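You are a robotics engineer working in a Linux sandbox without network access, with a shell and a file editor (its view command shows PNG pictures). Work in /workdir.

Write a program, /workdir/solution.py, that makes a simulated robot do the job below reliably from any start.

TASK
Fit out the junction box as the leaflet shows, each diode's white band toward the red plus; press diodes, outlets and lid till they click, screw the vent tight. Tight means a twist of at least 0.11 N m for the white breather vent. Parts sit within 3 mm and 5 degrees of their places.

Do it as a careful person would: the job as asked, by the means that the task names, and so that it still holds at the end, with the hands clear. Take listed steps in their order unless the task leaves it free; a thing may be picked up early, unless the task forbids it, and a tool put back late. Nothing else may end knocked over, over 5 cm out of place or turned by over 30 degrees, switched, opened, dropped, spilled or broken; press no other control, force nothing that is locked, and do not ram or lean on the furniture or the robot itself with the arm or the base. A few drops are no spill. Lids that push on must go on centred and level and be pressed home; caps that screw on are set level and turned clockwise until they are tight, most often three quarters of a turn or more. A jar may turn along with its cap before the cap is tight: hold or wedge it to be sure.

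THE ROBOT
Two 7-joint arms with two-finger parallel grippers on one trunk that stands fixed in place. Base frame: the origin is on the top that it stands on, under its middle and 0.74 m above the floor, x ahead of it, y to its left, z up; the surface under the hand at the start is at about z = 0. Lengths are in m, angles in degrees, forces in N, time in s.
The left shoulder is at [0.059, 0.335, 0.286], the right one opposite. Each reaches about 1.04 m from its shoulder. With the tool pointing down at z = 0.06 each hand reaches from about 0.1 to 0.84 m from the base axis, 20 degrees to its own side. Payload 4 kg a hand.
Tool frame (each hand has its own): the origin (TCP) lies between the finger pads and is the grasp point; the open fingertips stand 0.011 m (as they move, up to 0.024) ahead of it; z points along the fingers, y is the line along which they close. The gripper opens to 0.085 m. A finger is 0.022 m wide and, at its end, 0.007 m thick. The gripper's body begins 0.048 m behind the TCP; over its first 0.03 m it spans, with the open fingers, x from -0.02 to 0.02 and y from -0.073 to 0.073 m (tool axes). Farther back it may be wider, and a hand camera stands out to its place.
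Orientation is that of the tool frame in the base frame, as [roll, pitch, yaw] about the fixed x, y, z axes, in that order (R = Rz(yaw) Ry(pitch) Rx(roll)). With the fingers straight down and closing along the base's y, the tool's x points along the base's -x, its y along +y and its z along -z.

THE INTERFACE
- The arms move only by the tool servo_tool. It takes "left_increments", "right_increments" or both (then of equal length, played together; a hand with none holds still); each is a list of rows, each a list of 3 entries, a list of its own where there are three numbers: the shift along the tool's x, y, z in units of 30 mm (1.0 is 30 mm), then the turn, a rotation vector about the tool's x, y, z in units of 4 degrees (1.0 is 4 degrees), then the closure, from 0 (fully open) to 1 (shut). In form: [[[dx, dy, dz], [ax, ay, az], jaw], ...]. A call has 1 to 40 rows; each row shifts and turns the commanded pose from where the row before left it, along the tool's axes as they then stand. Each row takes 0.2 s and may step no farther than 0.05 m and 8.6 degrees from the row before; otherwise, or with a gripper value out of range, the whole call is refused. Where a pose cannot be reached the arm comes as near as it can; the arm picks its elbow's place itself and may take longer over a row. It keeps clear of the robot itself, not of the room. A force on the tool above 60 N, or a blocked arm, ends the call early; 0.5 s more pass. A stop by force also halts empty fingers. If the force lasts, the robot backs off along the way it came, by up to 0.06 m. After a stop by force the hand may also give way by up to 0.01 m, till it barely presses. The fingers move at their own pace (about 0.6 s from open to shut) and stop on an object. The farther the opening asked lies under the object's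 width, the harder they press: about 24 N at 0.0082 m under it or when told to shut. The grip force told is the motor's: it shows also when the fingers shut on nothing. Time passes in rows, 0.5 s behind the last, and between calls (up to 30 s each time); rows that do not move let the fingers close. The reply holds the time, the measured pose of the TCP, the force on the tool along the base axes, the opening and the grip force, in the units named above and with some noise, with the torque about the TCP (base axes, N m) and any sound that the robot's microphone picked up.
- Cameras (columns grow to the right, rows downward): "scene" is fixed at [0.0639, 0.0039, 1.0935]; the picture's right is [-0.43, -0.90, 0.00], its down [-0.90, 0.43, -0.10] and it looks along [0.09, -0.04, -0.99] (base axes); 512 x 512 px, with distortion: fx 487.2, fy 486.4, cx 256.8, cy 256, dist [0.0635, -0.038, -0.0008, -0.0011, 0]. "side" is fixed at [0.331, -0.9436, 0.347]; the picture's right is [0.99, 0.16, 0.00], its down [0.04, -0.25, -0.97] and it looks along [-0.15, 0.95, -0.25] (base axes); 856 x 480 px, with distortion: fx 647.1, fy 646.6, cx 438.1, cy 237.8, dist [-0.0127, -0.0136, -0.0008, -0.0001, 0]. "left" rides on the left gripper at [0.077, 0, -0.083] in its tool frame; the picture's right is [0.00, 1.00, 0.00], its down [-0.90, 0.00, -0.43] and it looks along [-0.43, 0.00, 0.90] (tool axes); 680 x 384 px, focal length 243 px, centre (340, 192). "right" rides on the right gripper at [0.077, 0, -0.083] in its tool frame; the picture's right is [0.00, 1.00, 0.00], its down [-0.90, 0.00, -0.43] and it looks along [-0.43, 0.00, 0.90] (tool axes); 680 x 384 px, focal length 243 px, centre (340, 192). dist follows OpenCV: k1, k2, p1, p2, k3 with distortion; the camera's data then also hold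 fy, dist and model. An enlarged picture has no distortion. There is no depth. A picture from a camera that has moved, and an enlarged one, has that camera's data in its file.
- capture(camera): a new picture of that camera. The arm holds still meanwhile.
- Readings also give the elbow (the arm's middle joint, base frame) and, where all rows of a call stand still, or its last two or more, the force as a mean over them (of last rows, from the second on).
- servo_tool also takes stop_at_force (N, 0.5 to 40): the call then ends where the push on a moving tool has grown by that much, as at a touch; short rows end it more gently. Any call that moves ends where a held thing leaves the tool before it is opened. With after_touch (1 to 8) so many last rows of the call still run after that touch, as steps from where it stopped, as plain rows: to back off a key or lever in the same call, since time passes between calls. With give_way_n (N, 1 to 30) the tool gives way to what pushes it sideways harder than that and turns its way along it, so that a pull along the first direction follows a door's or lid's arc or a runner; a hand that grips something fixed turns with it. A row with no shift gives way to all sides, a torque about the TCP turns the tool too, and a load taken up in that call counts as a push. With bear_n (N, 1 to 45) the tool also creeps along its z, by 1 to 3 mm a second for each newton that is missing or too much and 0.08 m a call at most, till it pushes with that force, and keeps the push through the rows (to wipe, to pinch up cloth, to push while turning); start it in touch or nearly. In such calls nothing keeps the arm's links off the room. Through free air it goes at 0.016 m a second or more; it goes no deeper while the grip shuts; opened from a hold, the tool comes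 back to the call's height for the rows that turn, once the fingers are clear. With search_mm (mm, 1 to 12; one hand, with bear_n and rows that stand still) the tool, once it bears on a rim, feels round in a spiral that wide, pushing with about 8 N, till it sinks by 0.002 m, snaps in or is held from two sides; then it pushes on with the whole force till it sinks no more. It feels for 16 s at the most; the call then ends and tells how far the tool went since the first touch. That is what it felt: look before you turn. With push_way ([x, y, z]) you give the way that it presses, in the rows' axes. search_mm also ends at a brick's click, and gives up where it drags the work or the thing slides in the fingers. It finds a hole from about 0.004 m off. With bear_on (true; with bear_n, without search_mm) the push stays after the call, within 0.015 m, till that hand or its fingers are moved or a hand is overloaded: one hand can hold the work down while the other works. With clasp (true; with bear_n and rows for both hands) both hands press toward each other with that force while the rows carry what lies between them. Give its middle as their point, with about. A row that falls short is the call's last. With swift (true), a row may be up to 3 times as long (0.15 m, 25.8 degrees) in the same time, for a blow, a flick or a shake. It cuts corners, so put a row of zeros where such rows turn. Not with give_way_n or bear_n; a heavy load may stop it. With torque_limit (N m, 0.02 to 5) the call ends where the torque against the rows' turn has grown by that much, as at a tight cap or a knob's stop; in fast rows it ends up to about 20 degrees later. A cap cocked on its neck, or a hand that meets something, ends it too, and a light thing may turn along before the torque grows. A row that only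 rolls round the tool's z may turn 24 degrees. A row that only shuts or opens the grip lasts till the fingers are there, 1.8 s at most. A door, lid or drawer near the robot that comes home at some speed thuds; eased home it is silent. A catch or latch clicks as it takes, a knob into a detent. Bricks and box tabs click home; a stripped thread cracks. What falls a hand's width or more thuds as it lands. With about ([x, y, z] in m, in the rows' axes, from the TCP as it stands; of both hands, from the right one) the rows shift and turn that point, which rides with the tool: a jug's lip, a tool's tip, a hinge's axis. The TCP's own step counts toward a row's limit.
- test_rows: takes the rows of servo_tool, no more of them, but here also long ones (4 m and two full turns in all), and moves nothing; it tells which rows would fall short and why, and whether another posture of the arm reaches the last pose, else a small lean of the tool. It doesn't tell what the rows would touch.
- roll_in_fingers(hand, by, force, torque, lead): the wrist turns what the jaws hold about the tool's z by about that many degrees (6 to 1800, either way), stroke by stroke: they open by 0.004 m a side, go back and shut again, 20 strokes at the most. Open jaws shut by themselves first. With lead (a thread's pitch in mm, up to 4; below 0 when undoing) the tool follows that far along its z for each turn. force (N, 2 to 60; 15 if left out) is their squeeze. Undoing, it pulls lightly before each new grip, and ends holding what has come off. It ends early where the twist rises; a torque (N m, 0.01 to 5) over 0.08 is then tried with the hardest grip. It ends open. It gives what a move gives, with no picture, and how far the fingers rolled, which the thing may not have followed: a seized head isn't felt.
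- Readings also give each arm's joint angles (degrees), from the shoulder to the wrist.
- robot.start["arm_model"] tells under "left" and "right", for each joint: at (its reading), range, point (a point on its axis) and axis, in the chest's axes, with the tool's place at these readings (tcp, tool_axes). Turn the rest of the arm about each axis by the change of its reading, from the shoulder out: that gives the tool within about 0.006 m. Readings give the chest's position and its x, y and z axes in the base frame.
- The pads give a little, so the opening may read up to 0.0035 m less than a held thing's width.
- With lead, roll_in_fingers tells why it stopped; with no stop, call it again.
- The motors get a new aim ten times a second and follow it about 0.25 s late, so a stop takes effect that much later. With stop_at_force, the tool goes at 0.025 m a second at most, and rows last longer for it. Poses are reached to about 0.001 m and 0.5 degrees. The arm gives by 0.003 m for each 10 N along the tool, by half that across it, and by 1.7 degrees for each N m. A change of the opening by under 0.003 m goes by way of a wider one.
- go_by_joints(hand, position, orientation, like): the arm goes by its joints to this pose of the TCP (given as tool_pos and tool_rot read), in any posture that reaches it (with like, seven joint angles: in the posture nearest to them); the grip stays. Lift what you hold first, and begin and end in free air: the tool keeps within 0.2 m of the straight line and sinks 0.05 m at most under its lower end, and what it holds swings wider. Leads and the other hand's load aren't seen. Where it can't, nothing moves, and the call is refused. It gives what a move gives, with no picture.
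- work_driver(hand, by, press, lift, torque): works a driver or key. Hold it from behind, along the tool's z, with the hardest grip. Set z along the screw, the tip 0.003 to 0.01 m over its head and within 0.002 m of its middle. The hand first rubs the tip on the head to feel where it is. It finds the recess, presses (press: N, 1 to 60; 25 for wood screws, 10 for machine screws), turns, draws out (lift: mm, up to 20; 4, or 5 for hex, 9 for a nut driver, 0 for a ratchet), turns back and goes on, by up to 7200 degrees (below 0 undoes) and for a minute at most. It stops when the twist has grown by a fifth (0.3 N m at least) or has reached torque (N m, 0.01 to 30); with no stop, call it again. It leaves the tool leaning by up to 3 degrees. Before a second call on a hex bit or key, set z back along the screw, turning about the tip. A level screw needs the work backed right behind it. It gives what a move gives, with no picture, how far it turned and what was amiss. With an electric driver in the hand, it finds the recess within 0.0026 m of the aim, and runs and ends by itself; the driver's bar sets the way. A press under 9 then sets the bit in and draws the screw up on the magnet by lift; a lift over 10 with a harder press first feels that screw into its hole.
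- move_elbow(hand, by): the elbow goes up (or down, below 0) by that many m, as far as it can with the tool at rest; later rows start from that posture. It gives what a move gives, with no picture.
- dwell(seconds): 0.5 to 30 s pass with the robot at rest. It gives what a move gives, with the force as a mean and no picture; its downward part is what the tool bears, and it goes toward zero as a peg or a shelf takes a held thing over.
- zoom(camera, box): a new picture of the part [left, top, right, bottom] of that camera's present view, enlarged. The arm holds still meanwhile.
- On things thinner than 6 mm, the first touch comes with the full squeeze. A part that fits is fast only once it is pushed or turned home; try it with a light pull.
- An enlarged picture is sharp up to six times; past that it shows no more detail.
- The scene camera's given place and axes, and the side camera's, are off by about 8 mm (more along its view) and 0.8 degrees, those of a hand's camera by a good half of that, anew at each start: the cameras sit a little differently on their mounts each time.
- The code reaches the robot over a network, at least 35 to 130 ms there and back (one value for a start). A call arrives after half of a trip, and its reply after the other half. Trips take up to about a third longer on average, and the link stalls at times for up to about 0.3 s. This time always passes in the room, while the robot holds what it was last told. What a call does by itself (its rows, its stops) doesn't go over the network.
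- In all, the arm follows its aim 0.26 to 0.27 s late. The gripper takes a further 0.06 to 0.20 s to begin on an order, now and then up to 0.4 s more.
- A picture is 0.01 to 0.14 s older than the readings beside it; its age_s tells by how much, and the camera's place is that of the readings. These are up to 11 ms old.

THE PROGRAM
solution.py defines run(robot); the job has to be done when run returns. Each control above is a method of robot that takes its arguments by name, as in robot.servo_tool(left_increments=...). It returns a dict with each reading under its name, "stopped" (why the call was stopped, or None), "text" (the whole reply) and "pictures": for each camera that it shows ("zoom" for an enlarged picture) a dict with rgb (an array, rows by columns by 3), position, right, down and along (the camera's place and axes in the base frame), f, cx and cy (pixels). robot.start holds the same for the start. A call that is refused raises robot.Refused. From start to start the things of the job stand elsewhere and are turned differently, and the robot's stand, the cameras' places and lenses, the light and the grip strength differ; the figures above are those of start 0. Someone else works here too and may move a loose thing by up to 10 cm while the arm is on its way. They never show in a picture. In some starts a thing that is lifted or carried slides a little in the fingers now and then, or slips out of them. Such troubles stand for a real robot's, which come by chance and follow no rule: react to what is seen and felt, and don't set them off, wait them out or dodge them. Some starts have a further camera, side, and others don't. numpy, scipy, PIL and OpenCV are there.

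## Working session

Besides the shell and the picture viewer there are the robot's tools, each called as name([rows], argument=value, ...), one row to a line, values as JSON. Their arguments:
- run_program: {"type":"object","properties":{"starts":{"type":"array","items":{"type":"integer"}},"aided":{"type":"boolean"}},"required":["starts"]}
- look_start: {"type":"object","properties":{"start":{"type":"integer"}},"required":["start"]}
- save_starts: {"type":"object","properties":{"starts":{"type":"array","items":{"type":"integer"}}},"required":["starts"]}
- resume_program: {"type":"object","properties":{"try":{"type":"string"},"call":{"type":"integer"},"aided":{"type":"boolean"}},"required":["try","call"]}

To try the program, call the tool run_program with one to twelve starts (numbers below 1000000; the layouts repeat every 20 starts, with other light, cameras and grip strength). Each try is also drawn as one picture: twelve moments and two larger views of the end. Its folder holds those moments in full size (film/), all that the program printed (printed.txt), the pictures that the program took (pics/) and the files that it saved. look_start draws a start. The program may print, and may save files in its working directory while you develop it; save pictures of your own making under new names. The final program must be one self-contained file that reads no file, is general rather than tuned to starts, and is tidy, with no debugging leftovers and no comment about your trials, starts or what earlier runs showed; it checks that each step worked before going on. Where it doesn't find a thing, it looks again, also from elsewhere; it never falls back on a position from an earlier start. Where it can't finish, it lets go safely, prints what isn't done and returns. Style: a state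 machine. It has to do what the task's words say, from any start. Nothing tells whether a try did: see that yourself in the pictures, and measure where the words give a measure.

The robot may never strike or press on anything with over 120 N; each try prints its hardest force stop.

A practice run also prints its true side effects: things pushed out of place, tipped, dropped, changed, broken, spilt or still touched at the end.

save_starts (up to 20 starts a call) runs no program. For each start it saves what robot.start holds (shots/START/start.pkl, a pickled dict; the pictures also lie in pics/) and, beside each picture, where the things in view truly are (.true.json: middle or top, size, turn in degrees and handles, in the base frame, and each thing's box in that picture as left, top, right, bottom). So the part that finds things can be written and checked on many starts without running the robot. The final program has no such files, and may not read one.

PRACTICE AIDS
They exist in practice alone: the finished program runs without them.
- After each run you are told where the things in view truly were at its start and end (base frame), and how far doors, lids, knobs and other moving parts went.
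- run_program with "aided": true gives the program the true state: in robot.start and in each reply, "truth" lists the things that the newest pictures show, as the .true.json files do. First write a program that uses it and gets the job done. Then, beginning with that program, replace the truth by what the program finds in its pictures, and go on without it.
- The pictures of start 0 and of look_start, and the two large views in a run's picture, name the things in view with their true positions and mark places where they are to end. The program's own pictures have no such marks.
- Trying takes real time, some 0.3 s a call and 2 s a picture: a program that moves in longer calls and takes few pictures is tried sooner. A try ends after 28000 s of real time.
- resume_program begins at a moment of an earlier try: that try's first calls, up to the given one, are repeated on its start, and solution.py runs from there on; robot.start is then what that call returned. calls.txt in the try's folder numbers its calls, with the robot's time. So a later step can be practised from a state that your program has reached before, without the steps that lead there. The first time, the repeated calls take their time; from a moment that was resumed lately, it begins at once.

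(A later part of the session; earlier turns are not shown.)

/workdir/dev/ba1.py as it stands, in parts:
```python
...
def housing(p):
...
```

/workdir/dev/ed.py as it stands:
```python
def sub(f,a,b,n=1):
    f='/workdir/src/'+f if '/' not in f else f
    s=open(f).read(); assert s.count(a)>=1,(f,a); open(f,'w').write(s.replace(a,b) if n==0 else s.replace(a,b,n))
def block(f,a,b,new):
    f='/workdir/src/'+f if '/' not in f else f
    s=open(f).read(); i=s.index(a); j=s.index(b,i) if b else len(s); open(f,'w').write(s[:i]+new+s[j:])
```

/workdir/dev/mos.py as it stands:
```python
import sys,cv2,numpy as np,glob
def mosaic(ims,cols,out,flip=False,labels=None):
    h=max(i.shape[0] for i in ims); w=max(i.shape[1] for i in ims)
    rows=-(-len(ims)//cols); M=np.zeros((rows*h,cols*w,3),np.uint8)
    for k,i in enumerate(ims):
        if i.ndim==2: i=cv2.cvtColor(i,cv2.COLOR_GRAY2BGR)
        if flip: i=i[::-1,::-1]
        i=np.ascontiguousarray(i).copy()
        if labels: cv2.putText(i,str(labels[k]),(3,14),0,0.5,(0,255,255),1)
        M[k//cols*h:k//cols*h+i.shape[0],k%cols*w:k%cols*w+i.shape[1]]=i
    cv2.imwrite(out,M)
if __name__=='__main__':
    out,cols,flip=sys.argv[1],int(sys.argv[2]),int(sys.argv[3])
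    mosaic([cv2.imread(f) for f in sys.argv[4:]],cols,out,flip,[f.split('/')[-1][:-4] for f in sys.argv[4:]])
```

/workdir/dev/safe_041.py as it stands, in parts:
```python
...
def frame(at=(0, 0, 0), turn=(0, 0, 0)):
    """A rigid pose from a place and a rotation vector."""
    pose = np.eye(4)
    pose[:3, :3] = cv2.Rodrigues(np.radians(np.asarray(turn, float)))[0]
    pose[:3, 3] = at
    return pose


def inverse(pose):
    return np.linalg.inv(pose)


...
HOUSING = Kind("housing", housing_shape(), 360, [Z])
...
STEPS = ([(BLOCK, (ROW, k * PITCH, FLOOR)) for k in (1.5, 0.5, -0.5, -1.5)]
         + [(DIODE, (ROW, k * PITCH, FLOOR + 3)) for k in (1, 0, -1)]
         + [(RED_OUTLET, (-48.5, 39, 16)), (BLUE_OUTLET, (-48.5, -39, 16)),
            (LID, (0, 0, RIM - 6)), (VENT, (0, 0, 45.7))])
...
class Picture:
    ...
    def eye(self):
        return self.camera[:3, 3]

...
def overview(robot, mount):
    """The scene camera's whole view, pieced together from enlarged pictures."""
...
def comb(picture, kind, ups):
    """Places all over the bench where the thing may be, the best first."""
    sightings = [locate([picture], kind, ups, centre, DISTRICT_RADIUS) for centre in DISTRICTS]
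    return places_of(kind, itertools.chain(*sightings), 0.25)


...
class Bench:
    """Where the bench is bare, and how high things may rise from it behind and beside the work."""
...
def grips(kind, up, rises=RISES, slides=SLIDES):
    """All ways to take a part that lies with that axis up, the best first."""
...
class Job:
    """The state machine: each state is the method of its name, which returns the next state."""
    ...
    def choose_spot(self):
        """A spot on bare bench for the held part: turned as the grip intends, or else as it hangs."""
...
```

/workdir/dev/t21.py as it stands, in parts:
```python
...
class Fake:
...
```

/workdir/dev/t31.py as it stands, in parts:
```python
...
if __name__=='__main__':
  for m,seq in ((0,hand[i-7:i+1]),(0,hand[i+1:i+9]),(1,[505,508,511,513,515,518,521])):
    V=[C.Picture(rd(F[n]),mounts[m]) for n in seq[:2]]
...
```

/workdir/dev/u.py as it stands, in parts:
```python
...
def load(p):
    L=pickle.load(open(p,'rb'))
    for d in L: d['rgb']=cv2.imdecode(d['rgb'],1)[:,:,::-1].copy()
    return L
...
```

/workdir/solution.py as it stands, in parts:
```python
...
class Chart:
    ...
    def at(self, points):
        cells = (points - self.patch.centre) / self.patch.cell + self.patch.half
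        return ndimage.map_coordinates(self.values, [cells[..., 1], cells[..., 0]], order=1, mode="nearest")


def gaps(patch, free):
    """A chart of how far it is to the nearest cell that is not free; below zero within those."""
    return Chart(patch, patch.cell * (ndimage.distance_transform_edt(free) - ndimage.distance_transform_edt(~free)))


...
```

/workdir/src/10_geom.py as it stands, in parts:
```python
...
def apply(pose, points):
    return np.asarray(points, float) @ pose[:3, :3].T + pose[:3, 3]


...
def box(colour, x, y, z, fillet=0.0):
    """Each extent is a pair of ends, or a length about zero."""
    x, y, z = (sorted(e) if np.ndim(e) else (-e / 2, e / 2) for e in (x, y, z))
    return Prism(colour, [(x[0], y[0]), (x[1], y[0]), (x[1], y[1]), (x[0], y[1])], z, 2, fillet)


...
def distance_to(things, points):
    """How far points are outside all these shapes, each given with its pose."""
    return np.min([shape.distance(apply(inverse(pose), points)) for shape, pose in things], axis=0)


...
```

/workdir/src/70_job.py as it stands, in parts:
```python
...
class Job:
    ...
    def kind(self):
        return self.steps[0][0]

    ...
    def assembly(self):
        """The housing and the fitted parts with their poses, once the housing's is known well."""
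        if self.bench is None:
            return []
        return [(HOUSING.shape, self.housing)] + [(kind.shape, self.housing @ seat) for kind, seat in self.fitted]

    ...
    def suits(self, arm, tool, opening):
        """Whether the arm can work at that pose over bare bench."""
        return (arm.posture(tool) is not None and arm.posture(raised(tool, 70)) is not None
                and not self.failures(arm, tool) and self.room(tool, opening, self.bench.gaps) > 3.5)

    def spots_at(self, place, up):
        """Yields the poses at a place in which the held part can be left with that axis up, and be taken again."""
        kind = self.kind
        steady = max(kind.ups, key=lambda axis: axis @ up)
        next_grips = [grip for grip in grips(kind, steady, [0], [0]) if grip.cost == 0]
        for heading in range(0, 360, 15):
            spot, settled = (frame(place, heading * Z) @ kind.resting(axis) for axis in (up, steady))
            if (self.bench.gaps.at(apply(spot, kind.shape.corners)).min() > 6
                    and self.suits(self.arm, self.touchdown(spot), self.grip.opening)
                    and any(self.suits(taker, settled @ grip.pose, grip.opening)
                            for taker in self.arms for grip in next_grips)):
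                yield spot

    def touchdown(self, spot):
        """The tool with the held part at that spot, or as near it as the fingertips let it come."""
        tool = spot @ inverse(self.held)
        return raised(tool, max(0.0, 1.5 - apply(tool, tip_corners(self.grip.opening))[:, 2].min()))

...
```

View /workdir/view/b.png

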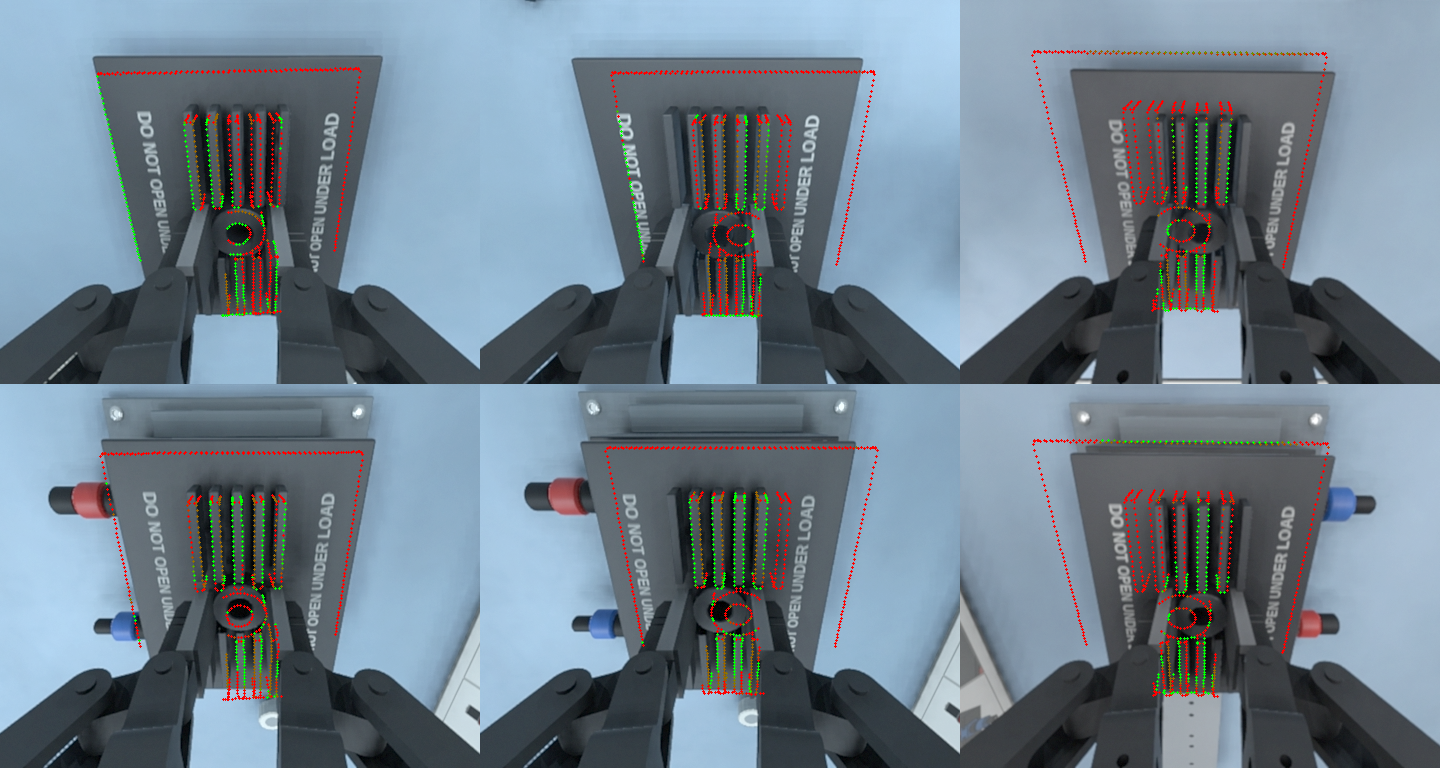

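```bash
cd /workdir/dev; sed -i 's/for m,seq in ((0,hand\[i-7:i+1\]),(0,hand\[i+1:i+9\]),(1,/for m,seq in ((1,hand[i-7:i+1]),(1,hand[i+1:i+9]),(0,/' t31.py; OMP_NUM_THREADS=1 python3 t31.py
```

```text
[397, 403, 406, 409, 412, 414, 417, 420, 425]
arm 1 0.5969140640761442 [ 387.08 -333.15    0.21]
   409 0.84 [ 0.09 -0.22 -0.05] [0.03 0.05 0.03]
   412 0.83 [ 0.1   0.18 -0.07] [-0.1   0.05 -0.03]
   414 0.86 [-0.27 -0.43  0.15] [ 0.05 -0.02 -0.01]
   417 0.87 [ 0.53 -0.08 -0.05] [-0.34 -0.2  -0.03]
   420 0.49 [-0.06 -1.52 -0.15] [-6.14  0.05  0.05]
   425 0.51 [-0.03  0.86  0.07] [-1.86  0.05 -0.03]
arm 1 0.7948093916586465 [159.7   90.31   0.05]
   438 0.85 [-0.04 -0.12 -0.13] [-0.03  0.12 -0.05]
   440 0.85 [0.08 0.26 0.09] [ 0.15  0.01 -0.04]
   442 0.87 [-0.11 -0.05  0.15] [-0.04 -0.03  0.07]
   445 0.86 [ 0.63 -0.14 -0.01] [-0.05 -0.06  0.04]
   448 0.46 [-0.    0.13 -0.06] [ 5.67 -0.07  0.03]
   453 0.49 [ 0.11 -0.56  0.14] [-3.7   0.13 -0.13]
arm 0 0.8331164659490247 [ 280.24 -283.49    0.14]
   511 0.81 [ 0.38 -0.18  0.01] [ 0.16 -0.02 -0.01]
   513 0.79 [-0.36 -0.19  0.03] [-0.15  0.07  0.01]
   515 0.83 [ 0.46  0.23 -0.02] [0.1  0.   0.02]
   518 0.83 [ 0.75  0.13 -0.26] [ 0.06 -0.06  0.01]
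   521 0.79 [ 0.16  0.01 -0.17] [-0.06  0.26  0.05]
```

View /workdir/view/b.png

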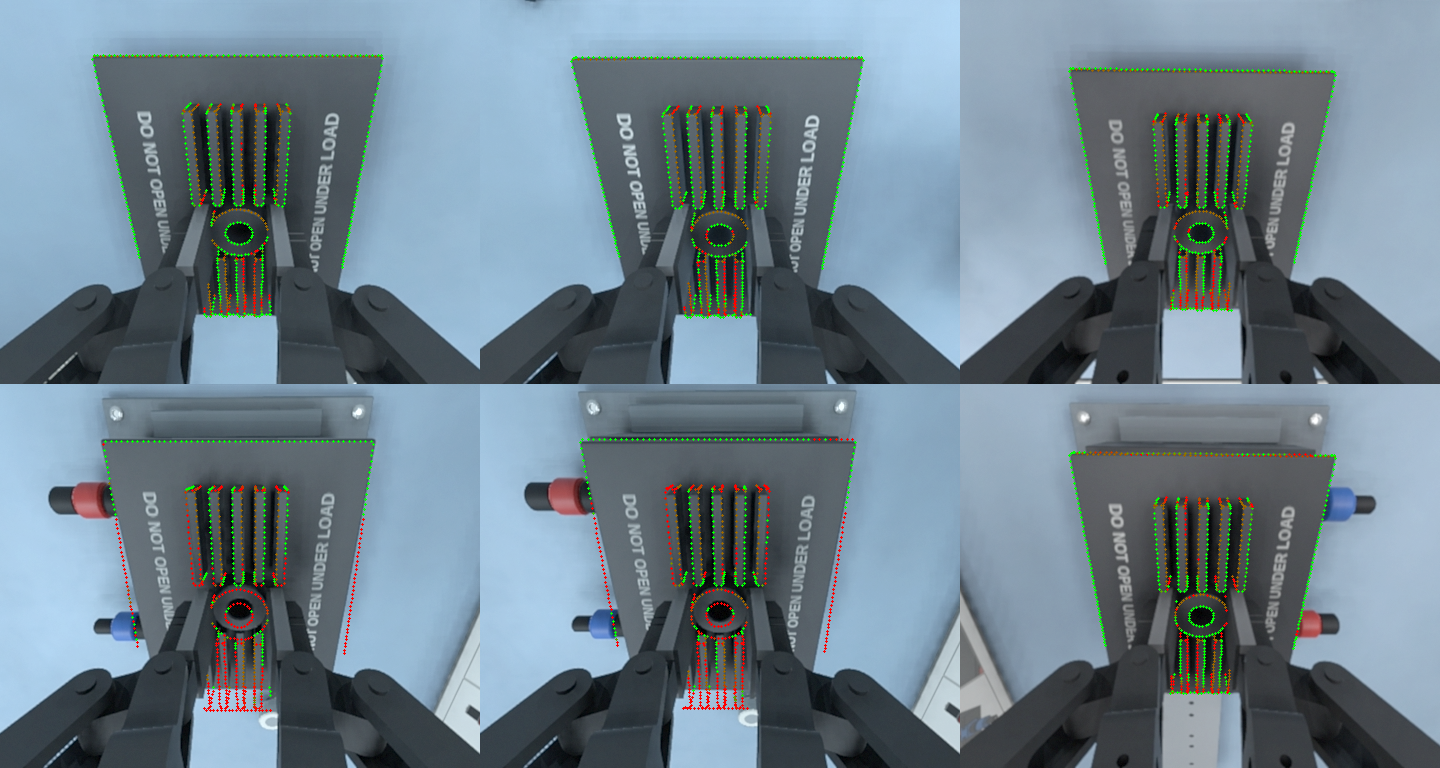

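```bash
cd /workdir; cat > /tmp/e.py <<'E'
from ed import *
sub('70_job.py','''            if (self.bench.gaps.at(apply(spot, kind.shape.corners)).min() > 6
                    and self.suits(self.arm, self.touchdown(spot), self.grip.opening)
''','''            if (self.is_free(spot) and self.suits(self.arm, self.touchdown(spot), self.grip.opening)
''')
sub('70_job.py','''    def spots_at(self, place, up):
''','''    def is_free(self, spot):
        """Whether the part at that spot would lie on bare bench, clear of what juts out of the box."""
        edges = apply(spot, self.kind.shape.points[::2])
        return self.bench.gaps.at(edges).min() > 6 and distance_to(self.assembly(), edges + 15 * Z).min() > 6

    def spots_at(self, place, up):
''')
E
PYTHONPATH=/workdir/dev python3 /tmp/e.py; dev/build.sh; awk 'length>120' solution.py | wc -l; sed -n '/^class Shape/,$p' src/10_geom.py; ls dev/t2[0-3].py; head -c 1800 dev/t23.py; grep -l choose_spot dev/t*.py
```

```text
0
class Shape:
    """A union of prisms, with sample points along the edges that a picture can show."""

    def __init__(self, prisms, spacing=1.0):
        self.prisms, self.solids = prisms, [prism for prism in prisms if not prism.flat]
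        self.normals = np.vstack([prism.normals for prism in self.solids])
        self.offsets = np.concatenate([prism.offsets for prism in self.solids])
        self.splits = np.cumsum([len(prism.offsets) for prism in self.solids[:-1]])
        self.corners = np.vstack([prism.corners for prism in prisms])
        table = np.vstack([self._samples(prism, spacing) for prism in prisms])
        self.points, self.tangents, self.first, self.second = np.hsplit(table[:, :12], 4)
        self.sharp, self.flat, self.fillets = table[:, 12] > 0, table[:, 13] > 0, table[:, 14:]

    def _samples(self, prism, spacing):
        rows = []
        for a, b, first, second, sharp in prism.edges():
            count = max(1, round(np.linalg.norm(b - a) / spacing))
            rest = np.r_[unit(b - a), first, second, sharp, prism.flat, prism.fillet * sharp]
            rows += [np.r_[a + (b - a) * (i + 0.5) / count, rest] for i in range(count)]
        rows = np.array(rows)
        for other in self.prisms:
            if other is not prism and other.colour == prism.colour:
                for a, b in ((0.1, -0.005), (-0.005, 0.1)):
                    beside = rows[:, :3] + a * rows[:, 6:9] + b * rows[:, 9:12]
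                    rows = rows[other.distance(beside) > 0]
        return rows

    def distance(self, points):
        heights = self.normals @ points.reshape(-1, 3).T - self.offsets[:, None]
        return np.min([faces.max(axis=0) for faces in np.split(heights, self.splits)], axis=0)

    def hides(self, eye, points):
        return np.any([prism.entry(eye, points - eye) < 1 for prism in self.solids], axis=0)

    def outline(self, eye):
        """Points, tangents and weights of the edges that can be seen from the eye."""
        sight = unit(eye - self.points)
        first, second = dot(self.first, sight) > 0, dot(self.second, sight) > 0
        rim = first != second
        outward = self.first + self.second
        across = unit(np.cross(self.tangents, sight))
        bulge = np.where(rim[:, None], across * np.sign(dot(across, outward))[:, None], unit(outward))
        points = self.points + self.fillets * (bulge - outward)
        seen = rim | (first & self.sharp)
        seen[seen] = ~self.hides(eye, (self.points + 0.1 * outward)[seen])
        weights = np.where(rim | self.flat, 1.0, 0.4)
        return points[seen], self.tangents[seen], weights[seen]


def distance_to(things, points):
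    """How far points are outside all these shapes, each given with its pose."""
    return np.min([shape.distance(apply(inverse(pose), points)) for shape, pose in things], axis=0)


def hidden_by(things, eye, points):
    hidden = np.zeros(points.shape[:-1], bool)
    for shape, pose in things:
        back = inverse(pose)
        hidden |= shape.hides(apply(back, eye), apply(back, points))
    return hidden
dev/t20.py
dev/t21.py
dev/t22.py
dev/t23.py
import pickle,time,numpy as np,core as C,u
from t21 import Fake
S=pickle.load(open('../runs/036_start91/snaps.pkl','rb')); s=S[max(S)]
class R: start=pickle.load(open('../shots/11/start.pkl','rb'))
job=C.Job(R); job.housing=s['housing']; job.bench=C.Bench(C.overview(Fake('../runs/035_start91'),s['scene_mount']),job.housing)
rng=np.random.default_rng(1)
for k in (C.BLOCK,C.DIODE,C.RED_OUTLET,C.LID,C.VENT):
    job.steps=[(k,(0,0,0))]
    for tilt in (0,16,-16,35,-35,60,-60,90):
        job.arm=job.arms[rng.integers(2)]; job.grip=g=C.grips(k,C.Z)[0]
        job.held=C.PADS@C.frame((0,0,-1),tilt*C.Y)@C.inverse(C.PADS)@C.inverse(g.pose)
        t=time.time()
        try:
            sp=job.choose_spot(); tool=job.touchdown(sp); print(k.name,tilt,job.arm.name,sp[:3,3].round(),'up',sp[2,2].round(2),'tool',tool[2,2].round(2),'lifted',((tool@job.held)[2,3]-sp[2,3]).round(1),'%.1f s'%(time.time()-t))
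        except C.Setback as e: print(k.name,tilt,e,'%.1f s'%(time.time()-t))
dev/t23.py
```

```bash
cd /workdir/dev; cat > t32.py <<'E'
import pickle,time,numpy as np,core as C,importlib.util as iu
from t21 import Fake
S=pickle.load(open('../runs/036_start91/snaps.pkl','rb')); s=S[max(S)]
class R: start=pickle.load(open('../shots/1/start.pkl','rb'))
sp_=iu.spec_from_file_location('old','safe_041.py'); O=iu.module_from_spec(sp_); import sys; sys.modules['old']=O; sp_.loader.exec_module(O)
for M in (O,C):
  job=M.Job(R); job.housing=M.frame((328,-30,0)); mount=np.eye(4); P=M.overview(Fake('../runs/041_start141'),mount)
  pl=M.comb(P,M.HOUSING,[M.Z])[0]-M.HOUSING.middle; mount[:]=M.inverse(P.given)@M.frame(job.housing[:3,3]-pl)@P.given
  job.bench=M.Bench(P,job.housing); job.fitted=[(k,M.frame(x)) for k,x in M.STEPS[:9]]
  for k in (M.BLOCK,M.DIODE,M.BLUE_OUTLET,M.LID,M.VENT):
    job.steps=[(k,(0,0,0))]; out=[]
    for a in (0,1):
      job.laid=[]
      for rep in range(3):
        job.arm=job.arms[a]; job.grip=g=M.grips(k,M.Z)[0]; job.held=M.inverse(g.pose); t=time.time()
        try:
            sp=job.choose_spot(); job.laid=job.laid[-1:]+[sp[:3,3]]
            out.append('%d,%d gap %d %.1fs'%(*sp[:2,3],M.distance_to(job.assembly(),M.apply(sp,k.shape.points)+15*M.Z).min(),time.time()-t))
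        except M.Setback as e: out.append('NONE %.1fs'%(time.time()-t))
    print(k.name[:6],' | '.join(out))
E
OMP_NUM_THREADS=1 python3 t32.py
```

```text
termin 445,270 gap 194 0.1s | 205,-60 gap 16 0.1s | 160,-120 gap 57 0.1s | 430,-165 gap 31 0.1s | 160,90 gap 65 0.1s | 445,-90 gap 37 0.1s
diode 445,270 gap 204 0.1s | 205,-75 gap 27 0.1s | 445,165 gap 101 0.1s | 445,-135 gap 38 0.1s | 160,90 gap 69 0.1s | 445,-210 gap 84 0.1s
blue o 175,-91 gap 53 0.1s | 445,269 gap 180 0.1s | 220,-196 gap 42 0.1s | 160,90 gap 66 0.1s | 430,-210 gap 72 0.1s | 190,-74 gap 10 0.1s
lid 160,-105 gap 29 0.1s | 190,90 gap 8 1.0s | 280,-270 gap 90 0.7s | 160,90 gap 33 0.1s | 430,-195 gap 15 0.2s | 190,-105 gap -3 0.3s
vent 445,270 gap 205 0.1s | 205,-75 gap 23 0.1s | 445,165 gap 100 0.1s | 445,-135 gap 40 0.1s | 445,-195 gap 70 0.1s | 160,90 gap 69 0.1s
termin 445,270 gap 194 0.1s | 205,-60 gap 16 0.1s | 160,-120 gap 57 0.1s | 430,-165 gap 31 0.1s | 160,90 gap 65 0.1s | 445,-90 gap 37 0.1s
diode 445,270 gap 204 0.1s | 205,-75 gap 27 0.1s | 445,165 gap 101 0.1s | 445,-135 gap 38 0.1s | 160,90 gap 69 0.1s | 445,-210 gap 84 0.1s
blue o 175,-91 gap 53 0.1s | 445,269 gap 180 0.1s | 220,-196 gap 42 0.2s | 160,90 gap 66 0.1s | 430,-210 gap 72 0.1s | 190,-74 gap 10 0.1s
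lid 160,-105 gap 29 0.1s | 280,-270 gap 90 1.2s | 160,-105 gap 29 3.7s | 160,90 gap 25 0.2s | 430,-195 gap 15 0.6s | 190,-105 gap 6 1.1s
vent 445,270 gap 205 0.1s | 205,-75 gap 23 0.1s | 445,165 gap 100 0.1s | 445,-135 gap 40 0.1s | 445,-195 gap 70 0.1s | 160,90 gap 69 0.1s
```

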